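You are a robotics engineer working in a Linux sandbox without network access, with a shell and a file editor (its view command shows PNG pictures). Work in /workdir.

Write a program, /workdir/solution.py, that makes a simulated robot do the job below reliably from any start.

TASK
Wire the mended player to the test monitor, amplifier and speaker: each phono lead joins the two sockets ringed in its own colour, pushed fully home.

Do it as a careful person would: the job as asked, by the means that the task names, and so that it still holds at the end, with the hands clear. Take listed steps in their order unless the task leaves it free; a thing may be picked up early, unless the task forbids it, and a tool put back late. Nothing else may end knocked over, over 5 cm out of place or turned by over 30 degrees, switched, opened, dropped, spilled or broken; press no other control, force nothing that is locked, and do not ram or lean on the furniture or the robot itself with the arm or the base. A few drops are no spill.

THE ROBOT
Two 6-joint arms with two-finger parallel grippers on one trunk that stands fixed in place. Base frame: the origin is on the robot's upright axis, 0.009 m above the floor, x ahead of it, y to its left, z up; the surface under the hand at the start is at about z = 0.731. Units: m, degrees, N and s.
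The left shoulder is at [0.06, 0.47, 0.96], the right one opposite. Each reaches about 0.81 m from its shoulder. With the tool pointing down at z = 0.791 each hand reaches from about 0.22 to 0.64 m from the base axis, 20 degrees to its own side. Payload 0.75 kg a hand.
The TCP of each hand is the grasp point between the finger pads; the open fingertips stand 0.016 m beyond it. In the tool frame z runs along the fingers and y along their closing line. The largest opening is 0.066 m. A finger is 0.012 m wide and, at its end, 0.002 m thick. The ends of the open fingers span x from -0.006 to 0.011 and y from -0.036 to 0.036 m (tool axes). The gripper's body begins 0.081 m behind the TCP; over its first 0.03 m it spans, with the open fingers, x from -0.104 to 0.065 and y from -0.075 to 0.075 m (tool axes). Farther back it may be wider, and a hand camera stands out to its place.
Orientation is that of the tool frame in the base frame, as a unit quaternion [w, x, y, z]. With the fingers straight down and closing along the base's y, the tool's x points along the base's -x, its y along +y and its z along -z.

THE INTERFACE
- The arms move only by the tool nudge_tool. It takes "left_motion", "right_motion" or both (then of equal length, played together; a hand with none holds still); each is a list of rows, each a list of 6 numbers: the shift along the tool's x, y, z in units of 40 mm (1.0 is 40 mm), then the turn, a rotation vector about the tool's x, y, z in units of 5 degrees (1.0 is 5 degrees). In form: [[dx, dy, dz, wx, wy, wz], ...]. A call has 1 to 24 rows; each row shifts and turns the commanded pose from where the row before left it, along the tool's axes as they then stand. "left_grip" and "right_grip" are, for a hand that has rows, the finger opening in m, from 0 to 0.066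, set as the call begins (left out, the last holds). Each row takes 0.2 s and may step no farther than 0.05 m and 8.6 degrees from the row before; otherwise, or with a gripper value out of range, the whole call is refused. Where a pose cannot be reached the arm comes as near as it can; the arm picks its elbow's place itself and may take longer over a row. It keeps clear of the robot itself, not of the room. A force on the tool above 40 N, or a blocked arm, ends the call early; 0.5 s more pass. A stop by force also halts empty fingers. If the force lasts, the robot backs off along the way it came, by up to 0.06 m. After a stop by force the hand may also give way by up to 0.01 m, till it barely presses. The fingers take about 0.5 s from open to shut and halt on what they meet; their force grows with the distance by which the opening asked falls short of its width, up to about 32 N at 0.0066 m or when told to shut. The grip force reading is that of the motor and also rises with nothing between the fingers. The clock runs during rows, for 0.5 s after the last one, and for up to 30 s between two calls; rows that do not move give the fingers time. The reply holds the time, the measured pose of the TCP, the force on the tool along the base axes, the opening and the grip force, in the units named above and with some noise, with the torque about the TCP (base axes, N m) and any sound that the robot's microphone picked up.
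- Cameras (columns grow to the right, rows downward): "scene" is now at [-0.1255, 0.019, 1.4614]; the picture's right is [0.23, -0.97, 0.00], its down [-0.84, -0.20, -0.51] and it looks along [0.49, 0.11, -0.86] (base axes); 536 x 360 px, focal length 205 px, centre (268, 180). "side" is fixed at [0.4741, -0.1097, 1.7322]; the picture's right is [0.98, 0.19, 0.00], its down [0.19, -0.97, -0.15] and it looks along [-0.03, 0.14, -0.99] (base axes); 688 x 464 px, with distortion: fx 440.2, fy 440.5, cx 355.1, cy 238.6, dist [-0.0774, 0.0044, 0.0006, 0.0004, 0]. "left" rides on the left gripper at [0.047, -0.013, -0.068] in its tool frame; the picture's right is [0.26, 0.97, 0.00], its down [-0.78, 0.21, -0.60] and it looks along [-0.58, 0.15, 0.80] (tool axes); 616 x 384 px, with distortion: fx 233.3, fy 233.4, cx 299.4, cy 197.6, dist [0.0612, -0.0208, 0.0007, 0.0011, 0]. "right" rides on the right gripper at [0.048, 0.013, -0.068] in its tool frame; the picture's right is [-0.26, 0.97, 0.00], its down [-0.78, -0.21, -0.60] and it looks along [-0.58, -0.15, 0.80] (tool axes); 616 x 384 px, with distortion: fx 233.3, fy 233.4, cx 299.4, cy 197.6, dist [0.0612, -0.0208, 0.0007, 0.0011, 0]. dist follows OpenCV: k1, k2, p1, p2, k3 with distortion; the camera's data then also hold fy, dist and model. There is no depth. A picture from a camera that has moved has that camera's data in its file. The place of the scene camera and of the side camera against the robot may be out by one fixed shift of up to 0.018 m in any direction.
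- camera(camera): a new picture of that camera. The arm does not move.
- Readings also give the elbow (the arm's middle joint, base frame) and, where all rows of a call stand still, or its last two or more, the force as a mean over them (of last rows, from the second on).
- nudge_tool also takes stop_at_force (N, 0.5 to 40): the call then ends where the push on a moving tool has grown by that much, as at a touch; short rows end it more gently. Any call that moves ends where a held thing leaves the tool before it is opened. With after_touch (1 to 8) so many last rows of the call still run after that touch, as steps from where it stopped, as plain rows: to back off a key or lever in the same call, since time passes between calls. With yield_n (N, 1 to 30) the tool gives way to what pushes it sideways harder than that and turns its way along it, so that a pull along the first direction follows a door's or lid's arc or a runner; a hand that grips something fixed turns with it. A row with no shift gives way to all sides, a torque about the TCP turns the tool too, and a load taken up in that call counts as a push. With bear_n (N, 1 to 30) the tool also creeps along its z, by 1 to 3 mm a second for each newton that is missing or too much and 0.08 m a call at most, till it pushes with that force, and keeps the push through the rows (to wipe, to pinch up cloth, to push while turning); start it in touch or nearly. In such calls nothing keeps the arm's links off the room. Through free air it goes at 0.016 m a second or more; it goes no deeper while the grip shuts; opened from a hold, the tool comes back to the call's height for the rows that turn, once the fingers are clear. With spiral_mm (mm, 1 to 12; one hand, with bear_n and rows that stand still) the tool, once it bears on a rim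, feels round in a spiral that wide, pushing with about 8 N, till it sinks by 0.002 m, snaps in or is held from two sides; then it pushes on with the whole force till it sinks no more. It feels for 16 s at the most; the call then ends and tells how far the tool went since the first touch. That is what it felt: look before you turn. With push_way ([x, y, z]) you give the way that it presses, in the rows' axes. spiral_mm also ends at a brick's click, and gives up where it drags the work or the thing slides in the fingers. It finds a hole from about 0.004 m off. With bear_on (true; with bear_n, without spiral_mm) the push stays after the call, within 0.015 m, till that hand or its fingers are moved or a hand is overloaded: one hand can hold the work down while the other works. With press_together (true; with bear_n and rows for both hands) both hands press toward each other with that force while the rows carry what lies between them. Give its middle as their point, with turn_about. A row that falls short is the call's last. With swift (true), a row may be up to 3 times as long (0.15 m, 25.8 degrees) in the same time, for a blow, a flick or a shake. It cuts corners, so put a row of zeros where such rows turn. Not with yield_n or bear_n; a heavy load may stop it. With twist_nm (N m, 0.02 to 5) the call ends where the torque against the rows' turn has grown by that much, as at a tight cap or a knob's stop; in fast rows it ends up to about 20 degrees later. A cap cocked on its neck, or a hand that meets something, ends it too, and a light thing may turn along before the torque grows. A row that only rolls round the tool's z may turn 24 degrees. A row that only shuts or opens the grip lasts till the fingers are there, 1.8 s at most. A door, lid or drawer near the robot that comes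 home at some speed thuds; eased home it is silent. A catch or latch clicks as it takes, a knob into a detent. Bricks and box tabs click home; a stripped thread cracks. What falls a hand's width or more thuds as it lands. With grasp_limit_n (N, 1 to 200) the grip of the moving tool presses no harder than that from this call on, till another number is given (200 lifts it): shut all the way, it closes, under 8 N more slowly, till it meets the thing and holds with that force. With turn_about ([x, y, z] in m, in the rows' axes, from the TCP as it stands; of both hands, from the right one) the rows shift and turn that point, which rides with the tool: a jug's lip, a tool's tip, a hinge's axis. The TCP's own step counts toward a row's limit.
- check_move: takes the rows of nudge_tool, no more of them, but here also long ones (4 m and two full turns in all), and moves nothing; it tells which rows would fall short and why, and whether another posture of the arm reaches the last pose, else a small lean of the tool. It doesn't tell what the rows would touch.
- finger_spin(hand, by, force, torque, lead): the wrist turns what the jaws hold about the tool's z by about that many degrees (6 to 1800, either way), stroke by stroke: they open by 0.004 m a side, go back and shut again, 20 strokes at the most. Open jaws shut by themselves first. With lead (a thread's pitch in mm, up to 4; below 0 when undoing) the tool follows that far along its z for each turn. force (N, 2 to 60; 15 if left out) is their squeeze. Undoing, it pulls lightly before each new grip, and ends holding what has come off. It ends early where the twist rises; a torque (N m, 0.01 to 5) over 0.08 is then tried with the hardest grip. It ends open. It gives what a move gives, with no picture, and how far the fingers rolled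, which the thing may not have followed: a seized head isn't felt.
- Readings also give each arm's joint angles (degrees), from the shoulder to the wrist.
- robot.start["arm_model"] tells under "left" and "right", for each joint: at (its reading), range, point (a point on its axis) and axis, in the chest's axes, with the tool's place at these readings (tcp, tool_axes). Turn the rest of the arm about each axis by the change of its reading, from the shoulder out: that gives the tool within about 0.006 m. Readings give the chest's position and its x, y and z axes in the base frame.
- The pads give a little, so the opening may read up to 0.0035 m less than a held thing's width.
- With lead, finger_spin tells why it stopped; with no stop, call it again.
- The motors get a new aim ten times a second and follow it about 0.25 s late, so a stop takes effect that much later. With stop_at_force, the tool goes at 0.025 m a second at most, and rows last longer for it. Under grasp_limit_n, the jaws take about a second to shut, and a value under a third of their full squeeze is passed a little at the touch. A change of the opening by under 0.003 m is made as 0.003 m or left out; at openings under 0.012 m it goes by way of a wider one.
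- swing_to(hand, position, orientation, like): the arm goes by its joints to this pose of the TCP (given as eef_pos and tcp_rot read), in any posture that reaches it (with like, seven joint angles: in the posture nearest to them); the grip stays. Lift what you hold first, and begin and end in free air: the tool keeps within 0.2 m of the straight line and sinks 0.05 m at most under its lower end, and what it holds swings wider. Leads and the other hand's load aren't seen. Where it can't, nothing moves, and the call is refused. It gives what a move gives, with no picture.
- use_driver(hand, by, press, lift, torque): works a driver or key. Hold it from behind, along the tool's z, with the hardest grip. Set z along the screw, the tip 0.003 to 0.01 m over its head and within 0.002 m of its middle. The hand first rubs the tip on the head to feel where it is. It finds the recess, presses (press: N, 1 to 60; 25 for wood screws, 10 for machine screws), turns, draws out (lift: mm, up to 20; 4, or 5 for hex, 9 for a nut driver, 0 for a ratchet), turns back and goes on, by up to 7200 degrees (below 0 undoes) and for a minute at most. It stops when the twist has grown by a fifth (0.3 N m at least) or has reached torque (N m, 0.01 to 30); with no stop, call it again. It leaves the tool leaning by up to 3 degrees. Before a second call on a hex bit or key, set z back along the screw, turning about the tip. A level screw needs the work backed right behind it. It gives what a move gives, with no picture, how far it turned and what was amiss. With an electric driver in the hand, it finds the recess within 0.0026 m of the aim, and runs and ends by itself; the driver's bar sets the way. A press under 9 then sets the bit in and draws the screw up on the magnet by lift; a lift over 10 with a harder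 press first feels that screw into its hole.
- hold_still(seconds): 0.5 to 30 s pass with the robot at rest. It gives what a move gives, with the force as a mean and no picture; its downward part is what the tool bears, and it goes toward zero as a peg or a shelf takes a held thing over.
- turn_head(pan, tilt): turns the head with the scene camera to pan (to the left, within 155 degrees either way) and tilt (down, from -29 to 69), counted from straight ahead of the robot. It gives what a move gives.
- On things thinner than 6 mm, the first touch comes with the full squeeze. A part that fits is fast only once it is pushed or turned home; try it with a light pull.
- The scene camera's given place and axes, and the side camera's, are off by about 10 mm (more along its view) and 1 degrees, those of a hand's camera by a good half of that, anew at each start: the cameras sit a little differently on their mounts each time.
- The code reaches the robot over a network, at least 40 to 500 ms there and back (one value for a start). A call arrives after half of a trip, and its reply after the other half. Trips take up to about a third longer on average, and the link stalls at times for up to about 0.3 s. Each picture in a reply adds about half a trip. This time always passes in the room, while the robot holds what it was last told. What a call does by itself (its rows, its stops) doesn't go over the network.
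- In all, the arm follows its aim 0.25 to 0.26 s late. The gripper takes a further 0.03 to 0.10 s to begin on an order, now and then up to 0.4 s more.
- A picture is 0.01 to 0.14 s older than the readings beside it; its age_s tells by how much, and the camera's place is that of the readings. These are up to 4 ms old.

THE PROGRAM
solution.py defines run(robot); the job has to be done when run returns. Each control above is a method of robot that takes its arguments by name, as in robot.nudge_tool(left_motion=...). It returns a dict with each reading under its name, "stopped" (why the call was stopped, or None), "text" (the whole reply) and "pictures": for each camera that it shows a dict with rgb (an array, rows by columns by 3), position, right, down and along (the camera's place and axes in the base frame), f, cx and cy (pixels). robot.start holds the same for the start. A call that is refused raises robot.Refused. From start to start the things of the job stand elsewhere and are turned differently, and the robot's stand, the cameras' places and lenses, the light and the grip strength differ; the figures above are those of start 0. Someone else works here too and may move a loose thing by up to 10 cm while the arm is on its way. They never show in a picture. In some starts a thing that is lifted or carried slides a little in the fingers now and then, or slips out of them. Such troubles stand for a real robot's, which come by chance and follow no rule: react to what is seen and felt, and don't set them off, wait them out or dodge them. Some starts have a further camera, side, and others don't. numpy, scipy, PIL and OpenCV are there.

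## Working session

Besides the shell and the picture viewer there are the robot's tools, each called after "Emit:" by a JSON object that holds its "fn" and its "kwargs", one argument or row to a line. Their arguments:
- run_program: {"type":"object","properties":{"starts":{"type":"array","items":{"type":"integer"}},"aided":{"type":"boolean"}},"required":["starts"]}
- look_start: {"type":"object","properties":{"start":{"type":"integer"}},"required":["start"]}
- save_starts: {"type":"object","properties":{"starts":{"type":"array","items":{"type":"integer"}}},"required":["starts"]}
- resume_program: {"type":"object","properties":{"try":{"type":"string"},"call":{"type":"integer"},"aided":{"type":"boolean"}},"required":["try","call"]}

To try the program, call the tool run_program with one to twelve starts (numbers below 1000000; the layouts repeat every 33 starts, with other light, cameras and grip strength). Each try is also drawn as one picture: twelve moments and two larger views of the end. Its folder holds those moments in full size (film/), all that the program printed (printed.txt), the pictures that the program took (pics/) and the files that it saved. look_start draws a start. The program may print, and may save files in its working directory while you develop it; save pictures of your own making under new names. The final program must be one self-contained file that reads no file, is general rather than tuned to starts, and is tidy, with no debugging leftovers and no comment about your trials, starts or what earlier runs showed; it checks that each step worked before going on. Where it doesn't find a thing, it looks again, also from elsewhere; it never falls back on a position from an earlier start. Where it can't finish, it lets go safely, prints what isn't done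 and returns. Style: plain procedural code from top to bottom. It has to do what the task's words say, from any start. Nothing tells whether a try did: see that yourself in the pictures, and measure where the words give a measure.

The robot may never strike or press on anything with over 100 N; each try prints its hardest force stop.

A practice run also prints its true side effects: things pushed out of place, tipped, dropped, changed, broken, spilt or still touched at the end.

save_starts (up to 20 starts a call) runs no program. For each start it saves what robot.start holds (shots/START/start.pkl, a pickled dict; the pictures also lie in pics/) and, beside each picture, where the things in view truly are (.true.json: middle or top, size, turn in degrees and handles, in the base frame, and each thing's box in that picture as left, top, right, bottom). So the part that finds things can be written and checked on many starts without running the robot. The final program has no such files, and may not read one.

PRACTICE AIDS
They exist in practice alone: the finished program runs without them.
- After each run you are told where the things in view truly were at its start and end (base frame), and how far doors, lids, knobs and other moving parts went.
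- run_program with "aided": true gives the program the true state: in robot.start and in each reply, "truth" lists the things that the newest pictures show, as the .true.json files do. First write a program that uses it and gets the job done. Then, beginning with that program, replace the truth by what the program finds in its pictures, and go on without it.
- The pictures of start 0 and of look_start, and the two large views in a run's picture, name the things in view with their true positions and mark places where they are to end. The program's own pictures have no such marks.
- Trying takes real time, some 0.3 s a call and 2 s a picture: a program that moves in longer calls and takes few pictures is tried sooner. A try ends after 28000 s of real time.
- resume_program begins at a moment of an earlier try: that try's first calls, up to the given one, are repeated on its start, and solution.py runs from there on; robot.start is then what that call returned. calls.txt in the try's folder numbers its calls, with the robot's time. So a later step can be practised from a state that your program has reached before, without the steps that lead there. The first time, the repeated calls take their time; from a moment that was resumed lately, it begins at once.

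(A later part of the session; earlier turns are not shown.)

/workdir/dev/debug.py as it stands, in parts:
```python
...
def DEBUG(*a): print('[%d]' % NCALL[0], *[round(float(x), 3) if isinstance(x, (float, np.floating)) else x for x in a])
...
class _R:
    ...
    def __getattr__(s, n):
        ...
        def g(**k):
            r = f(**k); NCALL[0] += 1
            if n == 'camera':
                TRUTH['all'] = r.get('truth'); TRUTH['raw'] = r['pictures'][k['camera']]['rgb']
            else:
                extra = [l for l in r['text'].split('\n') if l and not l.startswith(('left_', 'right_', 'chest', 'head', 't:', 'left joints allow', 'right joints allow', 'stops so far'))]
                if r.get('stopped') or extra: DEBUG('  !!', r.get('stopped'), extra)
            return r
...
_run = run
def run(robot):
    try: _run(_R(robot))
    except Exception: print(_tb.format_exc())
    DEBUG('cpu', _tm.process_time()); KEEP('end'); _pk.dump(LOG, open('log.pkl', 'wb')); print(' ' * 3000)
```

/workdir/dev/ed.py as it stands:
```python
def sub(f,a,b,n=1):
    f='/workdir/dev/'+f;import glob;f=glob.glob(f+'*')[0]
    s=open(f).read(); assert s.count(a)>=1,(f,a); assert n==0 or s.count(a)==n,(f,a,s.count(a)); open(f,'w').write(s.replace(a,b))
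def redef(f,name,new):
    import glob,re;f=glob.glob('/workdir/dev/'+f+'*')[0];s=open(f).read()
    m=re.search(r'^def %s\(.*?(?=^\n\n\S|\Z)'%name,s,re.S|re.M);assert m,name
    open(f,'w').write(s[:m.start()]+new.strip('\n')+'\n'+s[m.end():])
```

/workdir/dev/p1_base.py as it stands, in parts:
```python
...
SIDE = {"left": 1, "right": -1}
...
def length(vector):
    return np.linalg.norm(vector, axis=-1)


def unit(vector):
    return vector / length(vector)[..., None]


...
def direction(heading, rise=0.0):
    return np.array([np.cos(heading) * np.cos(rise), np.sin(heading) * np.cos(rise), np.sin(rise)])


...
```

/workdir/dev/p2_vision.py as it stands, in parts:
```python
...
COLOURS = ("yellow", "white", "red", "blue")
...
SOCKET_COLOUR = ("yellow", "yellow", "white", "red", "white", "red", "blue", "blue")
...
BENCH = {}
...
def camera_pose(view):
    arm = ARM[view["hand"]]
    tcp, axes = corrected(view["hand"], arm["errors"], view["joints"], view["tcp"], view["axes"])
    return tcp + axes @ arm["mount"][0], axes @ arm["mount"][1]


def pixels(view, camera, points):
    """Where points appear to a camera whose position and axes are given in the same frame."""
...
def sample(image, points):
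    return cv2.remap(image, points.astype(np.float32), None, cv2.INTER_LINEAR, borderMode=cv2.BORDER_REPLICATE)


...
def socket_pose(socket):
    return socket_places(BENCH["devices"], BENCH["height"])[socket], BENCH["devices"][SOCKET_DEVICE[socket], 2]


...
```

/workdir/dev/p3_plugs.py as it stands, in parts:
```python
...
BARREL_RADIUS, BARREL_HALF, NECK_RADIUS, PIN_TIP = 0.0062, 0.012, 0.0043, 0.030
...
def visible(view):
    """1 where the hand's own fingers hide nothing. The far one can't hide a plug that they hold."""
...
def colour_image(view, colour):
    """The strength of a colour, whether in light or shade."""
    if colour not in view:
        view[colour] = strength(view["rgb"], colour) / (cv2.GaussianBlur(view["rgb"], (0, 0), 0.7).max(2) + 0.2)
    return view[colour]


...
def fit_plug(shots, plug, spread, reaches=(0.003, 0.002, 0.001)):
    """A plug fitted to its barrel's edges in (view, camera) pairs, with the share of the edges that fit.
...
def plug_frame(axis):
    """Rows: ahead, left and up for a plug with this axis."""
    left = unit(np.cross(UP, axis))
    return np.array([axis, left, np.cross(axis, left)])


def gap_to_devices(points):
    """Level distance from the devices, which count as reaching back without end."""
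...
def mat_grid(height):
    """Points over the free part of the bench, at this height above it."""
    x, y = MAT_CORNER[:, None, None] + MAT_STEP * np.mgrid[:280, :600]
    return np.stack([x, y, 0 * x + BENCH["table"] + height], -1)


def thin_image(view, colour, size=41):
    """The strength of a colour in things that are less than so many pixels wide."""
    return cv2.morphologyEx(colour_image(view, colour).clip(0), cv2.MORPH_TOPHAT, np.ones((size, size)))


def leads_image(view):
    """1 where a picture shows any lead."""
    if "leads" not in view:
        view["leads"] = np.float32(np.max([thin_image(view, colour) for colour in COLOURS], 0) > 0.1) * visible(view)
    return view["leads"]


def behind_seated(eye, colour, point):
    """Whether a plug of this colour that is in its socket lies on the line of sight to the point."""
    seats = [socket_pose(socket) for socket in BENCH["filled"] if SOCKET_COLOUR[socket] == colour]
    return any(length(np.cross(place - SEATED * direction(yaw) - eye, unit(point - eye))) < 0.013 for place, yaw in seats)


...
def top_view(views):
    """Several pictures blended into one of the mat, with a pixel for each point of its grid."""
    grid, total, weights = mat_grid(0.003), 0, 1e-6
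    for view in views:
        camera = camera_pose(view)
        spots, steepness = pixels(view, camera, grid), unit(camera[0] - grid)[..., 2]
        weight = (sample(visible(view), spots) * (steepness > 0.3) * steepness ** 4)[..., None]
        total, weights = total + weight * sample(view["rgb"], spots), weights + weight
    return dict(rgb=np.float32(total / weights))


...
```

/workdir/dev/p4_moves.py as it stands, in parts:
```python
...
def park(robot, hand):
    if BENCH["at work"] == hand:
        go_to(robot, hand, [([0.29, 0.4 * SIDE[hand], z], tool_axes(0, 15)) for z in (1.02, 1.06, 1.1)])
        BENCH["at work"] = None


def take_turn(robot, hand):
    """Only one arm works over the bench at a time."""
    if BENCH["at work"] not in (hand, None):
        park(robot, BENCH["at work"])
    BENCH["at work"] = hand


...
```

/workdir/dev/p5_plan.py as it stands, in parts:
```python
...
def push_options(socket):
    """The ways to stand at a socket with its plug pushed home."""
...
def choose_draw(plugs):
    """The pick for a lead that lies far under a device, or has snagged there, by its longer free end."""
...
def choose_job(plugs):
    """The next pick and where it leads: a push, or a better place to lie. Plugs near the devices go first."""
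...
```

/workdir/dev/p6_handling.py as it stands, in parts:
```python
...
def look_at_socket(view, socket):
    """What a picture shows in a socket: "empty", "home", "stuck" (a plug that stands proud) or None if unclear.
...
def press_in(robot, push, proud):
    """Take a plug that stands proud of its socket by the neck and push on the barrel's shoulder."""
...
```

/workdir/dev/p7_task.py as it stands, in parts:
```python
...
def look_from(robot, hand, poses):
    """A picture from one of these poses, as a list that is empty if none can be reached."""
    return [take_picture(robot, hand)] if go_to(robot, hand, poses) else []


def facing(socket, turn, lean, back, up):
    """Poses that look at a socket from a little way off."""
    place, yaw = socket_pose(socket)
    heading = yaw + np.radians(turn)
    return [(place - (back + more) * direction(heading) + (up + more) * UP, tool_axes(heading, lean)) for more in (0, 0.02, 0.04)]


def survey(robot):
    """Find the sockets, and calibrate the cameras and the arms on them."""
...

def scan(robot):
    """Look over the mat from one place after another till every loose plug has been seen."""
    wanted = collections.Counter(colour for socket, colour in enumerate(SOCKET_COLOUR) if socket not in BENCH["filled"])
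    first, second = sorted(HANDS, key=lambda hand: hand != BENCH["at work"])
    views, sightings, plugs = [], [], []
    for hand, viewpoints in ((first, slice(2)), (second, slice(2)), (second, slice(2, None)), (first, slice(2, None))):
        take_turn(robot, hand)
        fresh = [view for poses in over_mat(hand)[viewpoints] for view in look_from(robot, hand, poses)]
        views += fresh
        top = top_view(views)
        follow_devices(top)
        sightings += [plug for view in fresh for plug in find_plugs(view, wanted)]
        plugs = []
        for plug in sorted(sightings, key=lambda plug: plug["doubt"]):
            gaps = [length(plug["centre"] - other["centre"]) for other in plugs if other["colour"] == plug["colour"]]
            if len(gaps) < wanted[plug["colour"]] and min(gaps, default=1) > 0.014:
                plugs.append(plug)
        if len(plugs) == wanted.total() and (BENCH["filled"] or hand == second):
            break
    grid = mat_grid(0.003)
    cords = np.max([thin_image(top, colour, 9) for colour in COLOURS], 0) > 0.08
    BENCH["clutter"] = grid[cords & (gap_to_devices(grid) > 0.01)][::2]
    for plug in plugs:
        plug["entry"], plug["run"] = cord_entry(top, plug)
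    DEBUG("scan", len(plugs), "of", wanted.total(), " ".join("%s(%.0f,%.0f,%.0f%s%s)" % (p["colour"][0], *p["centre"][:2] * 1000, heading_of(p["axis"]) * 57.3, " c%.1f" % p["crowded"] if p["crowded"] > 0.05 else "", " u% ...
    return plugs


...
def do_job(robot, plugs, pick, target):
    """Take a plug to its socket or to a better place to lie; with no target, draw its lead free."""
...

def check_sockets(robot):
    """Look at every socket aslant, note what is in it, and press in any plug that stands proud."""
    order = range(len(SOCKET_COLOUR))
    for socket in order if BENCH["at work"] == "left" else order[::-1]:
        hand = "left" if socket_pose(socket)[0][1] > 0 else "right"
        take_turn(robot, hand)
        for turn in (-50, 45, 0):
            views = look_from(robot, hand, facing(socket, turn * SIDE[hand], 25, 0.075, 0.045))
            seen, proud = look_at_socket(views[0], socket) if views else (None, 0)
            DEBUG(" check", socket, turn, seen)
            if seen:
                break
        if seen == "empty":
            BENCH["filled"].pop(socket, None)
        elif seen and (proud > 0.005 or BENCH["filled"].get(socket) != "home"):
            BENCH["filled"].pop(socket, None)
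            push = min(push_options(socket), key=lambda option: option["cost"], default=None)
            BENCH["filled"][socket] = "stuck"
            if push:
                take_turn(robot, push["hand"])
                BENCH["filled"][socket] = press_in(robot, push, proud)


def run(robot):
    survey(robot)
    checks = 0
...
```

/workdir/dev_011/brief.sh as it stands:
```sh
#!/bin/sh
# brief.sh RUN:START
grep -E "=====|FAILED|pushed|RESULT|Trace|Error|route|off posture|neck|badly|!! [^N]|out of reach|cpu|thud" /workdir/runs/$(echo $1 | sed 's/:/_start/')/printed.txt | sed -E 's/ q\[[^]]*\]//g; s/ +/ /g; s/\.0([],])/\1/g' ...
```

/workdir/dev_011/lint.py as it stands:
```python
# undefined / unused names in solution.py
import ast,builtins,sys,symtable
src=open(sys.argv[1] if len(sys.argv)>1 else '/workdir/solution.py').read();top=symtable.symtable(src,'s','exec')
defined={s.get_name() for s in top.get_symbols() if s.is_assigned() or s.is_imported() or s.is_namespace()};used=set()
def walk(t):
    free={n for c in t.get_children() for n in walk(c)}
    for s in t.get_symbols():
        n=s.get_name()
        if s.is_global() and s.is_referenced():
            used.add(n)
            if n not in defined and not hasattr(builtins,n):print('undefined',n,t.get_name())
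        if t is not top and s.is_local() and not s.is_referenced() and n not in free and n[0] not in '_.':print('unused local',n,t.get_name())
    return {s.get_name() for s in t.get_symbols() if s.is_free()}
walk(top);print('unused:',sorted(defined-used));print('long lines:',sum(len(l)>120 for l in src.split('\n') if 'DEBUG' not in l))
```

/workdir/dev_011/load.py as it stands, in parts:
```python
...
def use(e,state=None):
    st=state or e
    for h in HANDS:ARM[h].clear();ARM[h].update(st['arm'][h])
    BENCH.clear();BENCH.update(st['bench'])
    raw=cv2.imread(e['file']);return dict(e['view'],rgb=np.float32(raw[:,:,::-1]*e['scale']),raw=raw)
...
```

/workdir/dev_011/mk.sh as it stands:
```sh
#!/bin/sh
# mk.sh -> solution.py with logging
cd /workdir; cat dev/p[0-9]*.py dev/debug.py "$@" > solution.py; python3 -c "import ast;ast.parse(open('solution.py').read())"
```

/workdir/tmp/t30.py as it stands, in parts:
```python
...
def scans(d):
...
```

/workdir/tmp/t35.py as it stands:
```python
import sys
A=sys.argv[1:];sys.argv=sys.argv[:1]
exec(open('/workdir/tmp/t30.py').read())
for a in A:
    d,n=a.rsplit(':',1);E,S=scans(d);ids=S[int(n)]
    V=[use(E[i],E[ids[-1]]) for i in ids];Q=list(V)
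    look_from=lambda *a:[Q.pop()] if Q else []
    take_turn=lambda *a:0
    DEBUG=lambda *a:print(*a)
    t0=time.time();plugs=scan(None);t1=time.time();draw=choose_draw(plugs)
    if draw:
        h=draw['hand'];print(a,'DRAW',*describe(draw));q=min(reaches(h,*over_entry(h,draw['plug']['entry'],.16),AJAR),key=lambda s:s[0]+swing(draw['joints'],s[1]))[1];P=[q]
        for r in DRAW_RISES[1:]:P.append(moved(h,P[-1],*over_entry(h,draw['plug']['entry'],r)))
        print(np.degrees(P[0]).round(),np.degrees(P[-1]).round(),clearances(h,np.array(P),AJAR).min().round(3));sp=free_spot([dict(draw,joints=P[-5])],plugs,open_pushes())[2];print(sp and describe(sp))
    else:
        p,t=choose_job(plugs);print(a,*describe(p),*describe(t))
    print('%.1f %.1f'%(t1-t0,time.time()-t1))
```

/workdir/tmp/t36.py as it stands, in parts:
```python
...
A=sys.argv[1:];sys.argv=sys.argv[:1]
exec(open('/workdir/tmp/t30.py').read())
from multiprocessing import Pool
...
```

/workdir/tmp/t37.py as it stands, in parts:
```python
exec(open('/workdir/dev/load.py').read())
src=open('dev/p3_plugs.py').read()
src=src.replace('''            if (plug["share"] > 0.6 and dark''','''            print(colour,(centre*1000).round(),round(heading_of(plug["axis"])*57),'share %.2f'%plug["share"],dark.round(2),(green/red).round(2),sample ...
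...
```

```bash
cd /workdir && python3 - <<'E'
exec(open('/workdir/dev/ed.py').read())
redef('p3','find_plugs','''
def probe(image, view, plug, offsets):
    """An image's values at points ahead of, left of and above the middle of a lying plug."""
    points = plug["centre"] + np.array(offsets) @ plug_frame(plug["axis"])
    return sample(image, pixels(view, camera_pose(view), points)[None])[0]


def tail_score(view, plug):
    """How well a black sleeve and a cord show behind the barrel; below 0 if there is no sleeve."""
    light = probe(view["rgb"], view, plug, [[0.007, 0, 0], [-0.007, 0, 0], [-0.016, 0, 0.002], [-0.019, 0, 0.002]])
    barrel, sleeve = light.max(1).clip(0.01, 1).reshape(2, 2).sum(1)
    cord = probe(colour_image(view, plug["colour"]), view, plug,
                 list(itertools.product((-0.034, -0.04), np.linspace(-0.006, 0.006, 7), [-0.001])))
    return (0.75 - sleeve / barrel) * (0.2 + 5 * cord.reshape(2, -1).max(1).clip(0, 0.2).mean())


def find_plugs(view, colours):
    """The plugs of these colours that lie on the bench in this picture."""
    camera, grid = camera_pose(view), mat_grid(BARREL_RADIUS)
    spots = pixels(view, camera, grid)
    in_sight = sample(visible(view), spots) * (gap_to_devices(grid) > 0.004) * (unit(camera[0] - grid)[..., 2] > 0.4)
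    frames = np.array([plug_frame(direction(heading)) for heading in np.radians(np.arange(0, 360, 6))])
    cross = np.array([[0.007, 0, 0], [-0.007, 0, 0], [0, 0.01, 0], [0, -0.01, 0]])
    sleeve = np.array([[-0.016, 0, 0.002], [-0.019, 0, 0.002]])
    sides = list(itertools.product(np.linspace(-0.012, 0.009, 8), (-0.015, -0.012, 0.012, 0.015), [-0.002]))
    plugs = []
    for colour in colours:
        thick = cv2.erode(sample(thin_image(view, colour), spots) * in_sight, np.ones((3, 3)))
        thick = cv2.GaussianBlur(thick.clip(0, 0.4), (0, 0), 2.5)
        for spot in grid[(thick > 0.05) & (thick == cv2.dilate(thick, np.ones((7, 7))))]:
            tints = sample(colour_image(view, colour), pixels(view, camera, spot + cross @ frames))
            light = sample(view["rgb"], pixels(view, camera, spot + sleeve @ frames)).max(2)
            scores = tints.clip(0, 0.3) @ [1, 1, -1, -1] - light.clip(0, 1).sum(1)
            plug = fit_plug([(view, camera)], dict(colour=colour, centre=spot, axis=frames[scores.argmax(), 0], halo=0),
                            [0.01, 0.01, 0.0002, 0.5, 0.005, 0.03])
            plug = max(plug, dict(plug, axis=-plug["axis"]), key=lambda plug: tail_score(view, plug))
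            tint = {other: probe(colour_image(view, other), view, plug, cross[:2]).mean() for other in COLOURS}
            red, green, _ = probe(view["rgb"], view, plug, cross[2:]).T
            if (plug["share"] > 0.6 and tail_score(view, plug) > 0.02 and any(green > 1.1 * red)
                    and tint[colour] >= max(0.15, *tint.values()) and not behind_seated(camera[0], colour, plug["centre"])
                    and probe(visible(view), view, plug, [*cross[:2], sleeve[0]]).all()):
                doubt = length(plug["centre"] - camera[0]) - 0.3 * (plug["share"] + tail_score(view, plug))
                plugs.append(dict(plug, doubt=doubt, crowded=min(6 * probe(leads_image(view), view, plug, sides).mean(), 1)))
    return plugs
''')
E
time python3 tmp/t36.py 011:{1,2,3,4,5,7,9} 012:{11,21,31}
```

```text
Counter({'sight': 1023, 'true': 458, 'found': 439, 'flip': 9, 'false': 2})
real	2m17.525s
user	4m16.497s
sys	0m1.005s
```

View /workdir/tmp/a.png

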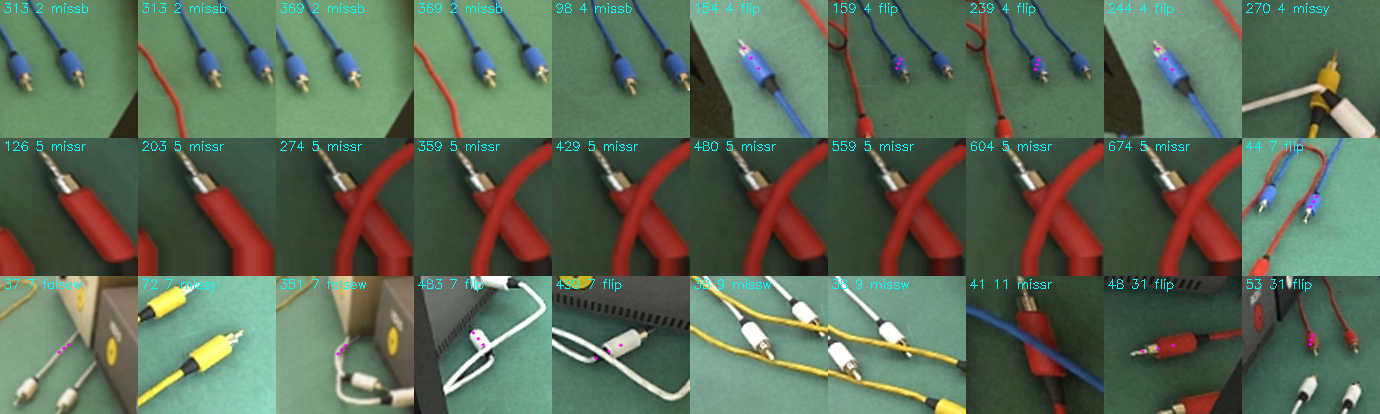

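```bash
cd /workdir && cat > tmp/t38.py <<'E'
import sys
A=sys.argv[1:];sys.argv=sys.argv[:1]
exec(open('/workdir/tmp/t30.py').read())
from multiprocessing import Pool
src=open('dev/p3_plugs.py').read().replace('tint[colour] >= max(0.15, *tint.values())','tint[colour]>0.05').replace('dict(plug, doubt=doubt,','dict(plug, tint=tint, doubt=doubt,');exec(src)
def one(d):
    E,S=scans(d);R=[]
    for ids in S[:5]:
        V=[use(E[i],E[ids[-1]]) for i in ids]
        T=[t for i in ids for t in E[i]['truth'] if 'plug' in t['name']]
        for v in V:
            for p in find_plugs(v,['yellow','white']):
                t=min(T,key=lambda t:length((p['centre']-t['centre'])[:2]))
                if length((p['centre']-t['centre'])[:2])<.02:R.append((t['name'][0],p['colour'][0],p['tint']['yellow'],p['tint']['white'],*probe(v['rgb'],v,p,[[.007,0,0],[-.007,0,0]]).mean(0),d,v['id']))
    return R
R=sum(Pool(2).map(one,A),[]);pickle.dump(R,open('tmp/tints.pkl','wb'))
for a in 'ywrb':
  for b in 'yw':
    X=[r for r in R if r[:2]==(a,b)]
    if X:Y=np.array([r[2:7] for r in X]);print(a,'as',b,len(X),'y',np.percentile(Y[:,0],[0,5,50,95,100]),'w',np.percentile(Y[:,1],[0,5,50,95,100]),'b/g',np.percentile(Y[:,4]/Y[:,3],[0,5,50,95,100]))
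E
python3 tmp/t38.py 011:{1,2,3,4,5,6,7,9} 012:{11,21,31} 010:{0,10,19,29}
```

```text
multiprocessing.pool.RemoteTraceback: 
"""
Traceback (most recent call last):
  File "/workdir/tmp/t38.py", line 7, in one
    E,S=scans(d);R=[]
        ~~~~~^^^
  File "<string>", line 4, in scans
  File "<string>", line 8, in load
IndexError: list index out of range
"""

The above exception was the direct cause of the following exception:

Traceback (most recent call last):
  File "/workdir/tmp/t38.py", line 16, in <module>
    R=sum(Pool(2).map(one,A),[]);pickle.dump(R,open('tmp/tints.pkl','wb'))
          ~~~~~~~~~~~^^^^^^^
IndexError: list index out of range
```

```bash
cd /workdir && ls -d runs/010*; python3 tmp/t38.py 011:{1,2,3,4,5,6,7,9} 012:{11,21,31} $(ls -d runs/010* | sed 's#runs/##; s/_start/:/') 2>&1 | tail
```

```text
runs/010_start0
runs/010_start1
runs/010_start19
runs/010_start9
y as y 322 y [0.15 0.33 0.55 0.61 0.63] w [-0.3  -0.26 -0.19  0.04  0.19] b/g [0.17 0.2  0.27 0.48 0.56]
w as w 333 y [-0.51 -0.44 -0.29 -0.12 -0.02] w [0.29 0.39 0.45 0.47 0.48] b/g [0.75 0.83 0.92 1.   1.  ]
```

```bash
cd /workdir && python3 - <<'E'
exec(open('/workdir/dev/ed.py').read())
sub('p3','''            tint = {other: probe(colour_image(view, other), view, plug, cross[:2]).mean() for other in COLOURS}
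''','')
sub('p3','tint[colour] >= max(0.15, *tint.values()) and','colour_of(view, plug) == colour and')
sub('p3','''def find_plugs(''','''def colour_of(view, plug):
    """The colour of a barrel, if it has one. Glare makes any of them look a little white."""
    tints = [probe(colour_image(view, colour), view, plug, [[0.007, 0, 0], [-0.007, 0, 0]]).mean()
             - 0.2 * (colour == "white") for colour in COLOURS]
    return COLOURS[np.argmax(tints)] if max(tints) > 0.03 else None


def find_plugs(''')
sub('p7','''def scan(robot):
    """Look over the mat from one place after another till every loose plug has been seen."""''','''def scan(robot, views):
    """Add to these views from one place after another till every loose plug has been seen."""''')
sub('p7','''    views, sightings, plugs = [], [], []
''','''    sightings = [plug for view in views for plug in find_plugs(view, wanted)]
''')
sub('p3','''    grid, total, weights = mat_grid(0.003), 0, 1e-6
''','''    grid = mat_grid(0.003)
    total, weights = 0 * grid, 1e-6
''')
redef('p7','check_sockets','''
def check_sockets(robot):
    """Look at every socket aslant, note what is in it, and press in any plug that stands proud. Gives the views."""
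    order, views = range(len(SOCKET_COLOUR)), []
    for socket in order if BENCH["at work"] == "left" else order[::-1]:
        hand, seen = "left" if socket_pose(socket)[0][1] > 0 else "right", None
        take_turn(robot, hand)
        for turn in (-50, 45, 0):
            for view in look_from(robot, hand, facing(socket, turn * SIDE[hand], 25, 0.075, 0.045)):
                seen, proud = look_at_socket(view, socket)
                views.append(view)
            DEBUG(" check", socket, turn, seen)
            if seen:
                break
        if seen == "empty":
            BENCH["filled"].pop(socket, None)
        elif seen and (proud > 0.005 or BENCH["filled"].get(socket) != "home"):
            BENCH["filled"].pop(socket, None)
            push = min(push_options(socket), key=lambda option: option["cost"], default=None)
            BENCH["filled"][socket] = "stuck"
            if push:
                take_turn(robot, push["hand"])
                BENCH["filled"][socket] = press_in(robot, push, proud)
    return views
''')
redef('p7','run','''
def run(robot):
    survey(robot)
    checks, views = 0, []
    for _ in range(30):
        plugs = scan(robot, views) if len(BENCH["filled"]) < len(SOCKET_COLOUR) else []
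        draw, views = choose_draw(plugs), []
        pick, target = (draw, None) if draw else choose_job(plugs)
        if pick:
            do_job(robot, plugs, pick, target)
            continue
        views = check_sockets(robot)
        checks += 1
        if checks == 3 or list(BENCH["filled"].values()) == ["home"] * len(SOCKET_COLOUR):
            break
    park(robot, BENCH["at work"])
    DEBUG("RESULT", BENCH["filled"])
''')
s=open('/workdir/dev/debug.py').read()
s=s.replace("r = f(**k); NCALL[0] += 1\n","r = f(**k); NCALL[0] += 1\n            if NCALL[0] > 1300: raise RuntimeError('too long')\n")
open('/workdir/dev/debug.py','w').write(s)
s=open('/workdir/dev/brief.sh').read().replace('|cpu|thud','|cpu|thud|snag|device');open('/workdir/dev/brief.sh','w').write(s)
E
sed -i 's/plugs=scan(None)/plugs=scan(None,[])/' tmp/t35.py; sh dev/mk.sh; python3 dev/lint.py | grep -v "unused local"; python3 tmp/t35.py 011:7:0 012:21:0 | cut -c1-200
```

```text
unused: []
long lines: 21
scan 8 of 8 r(357,-128,81) r(400,-135,80) y(359,143,-132) w(434,72,-129 u0.14) b(323,-239,83 c1.0) b(367,-245,83 c1.0) y(326,173,-131) w(469,43,-128 c0.9 u0.08)
011:7:0 DRAW left 0/0/0 c0.4 q[-47  55  62   0  63  82] ('white', [434.0, 72.0], -129)
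[-35.  18. 101.   0.  38.   0.] [-42. -14.  77.  -0.  62.   0.] 0.048
('left 0/0/0 c0.0 q[-56  48  75   0  57 -86]', ('white', [346.0, 43.0], 30))
2.9 2.2
scan 8 of 8 r(332,-125,114 u0.22) b(286,-196,68) r(372,-107,114 u0.14) w(403,24,-108) b(246,-180,68) w(361,36,-108) y(287,-30,-64) y(247,-48,-64)
012:21:0 DRAW right 0/0/0 c0.0 q[ 52  36  98   0  46 -62] ('red', [332.0, -125.0], 114)
[ 27.  -9. 135.   0.  31.   0.] [ 37. -39.  92.   0.  72.  -0.] 0.035
('right 0/0/0 c0.0 q[ 37  25 121   0  34  37]', ('red', [335.0, -259.0], 0))
5.3 0.9
```

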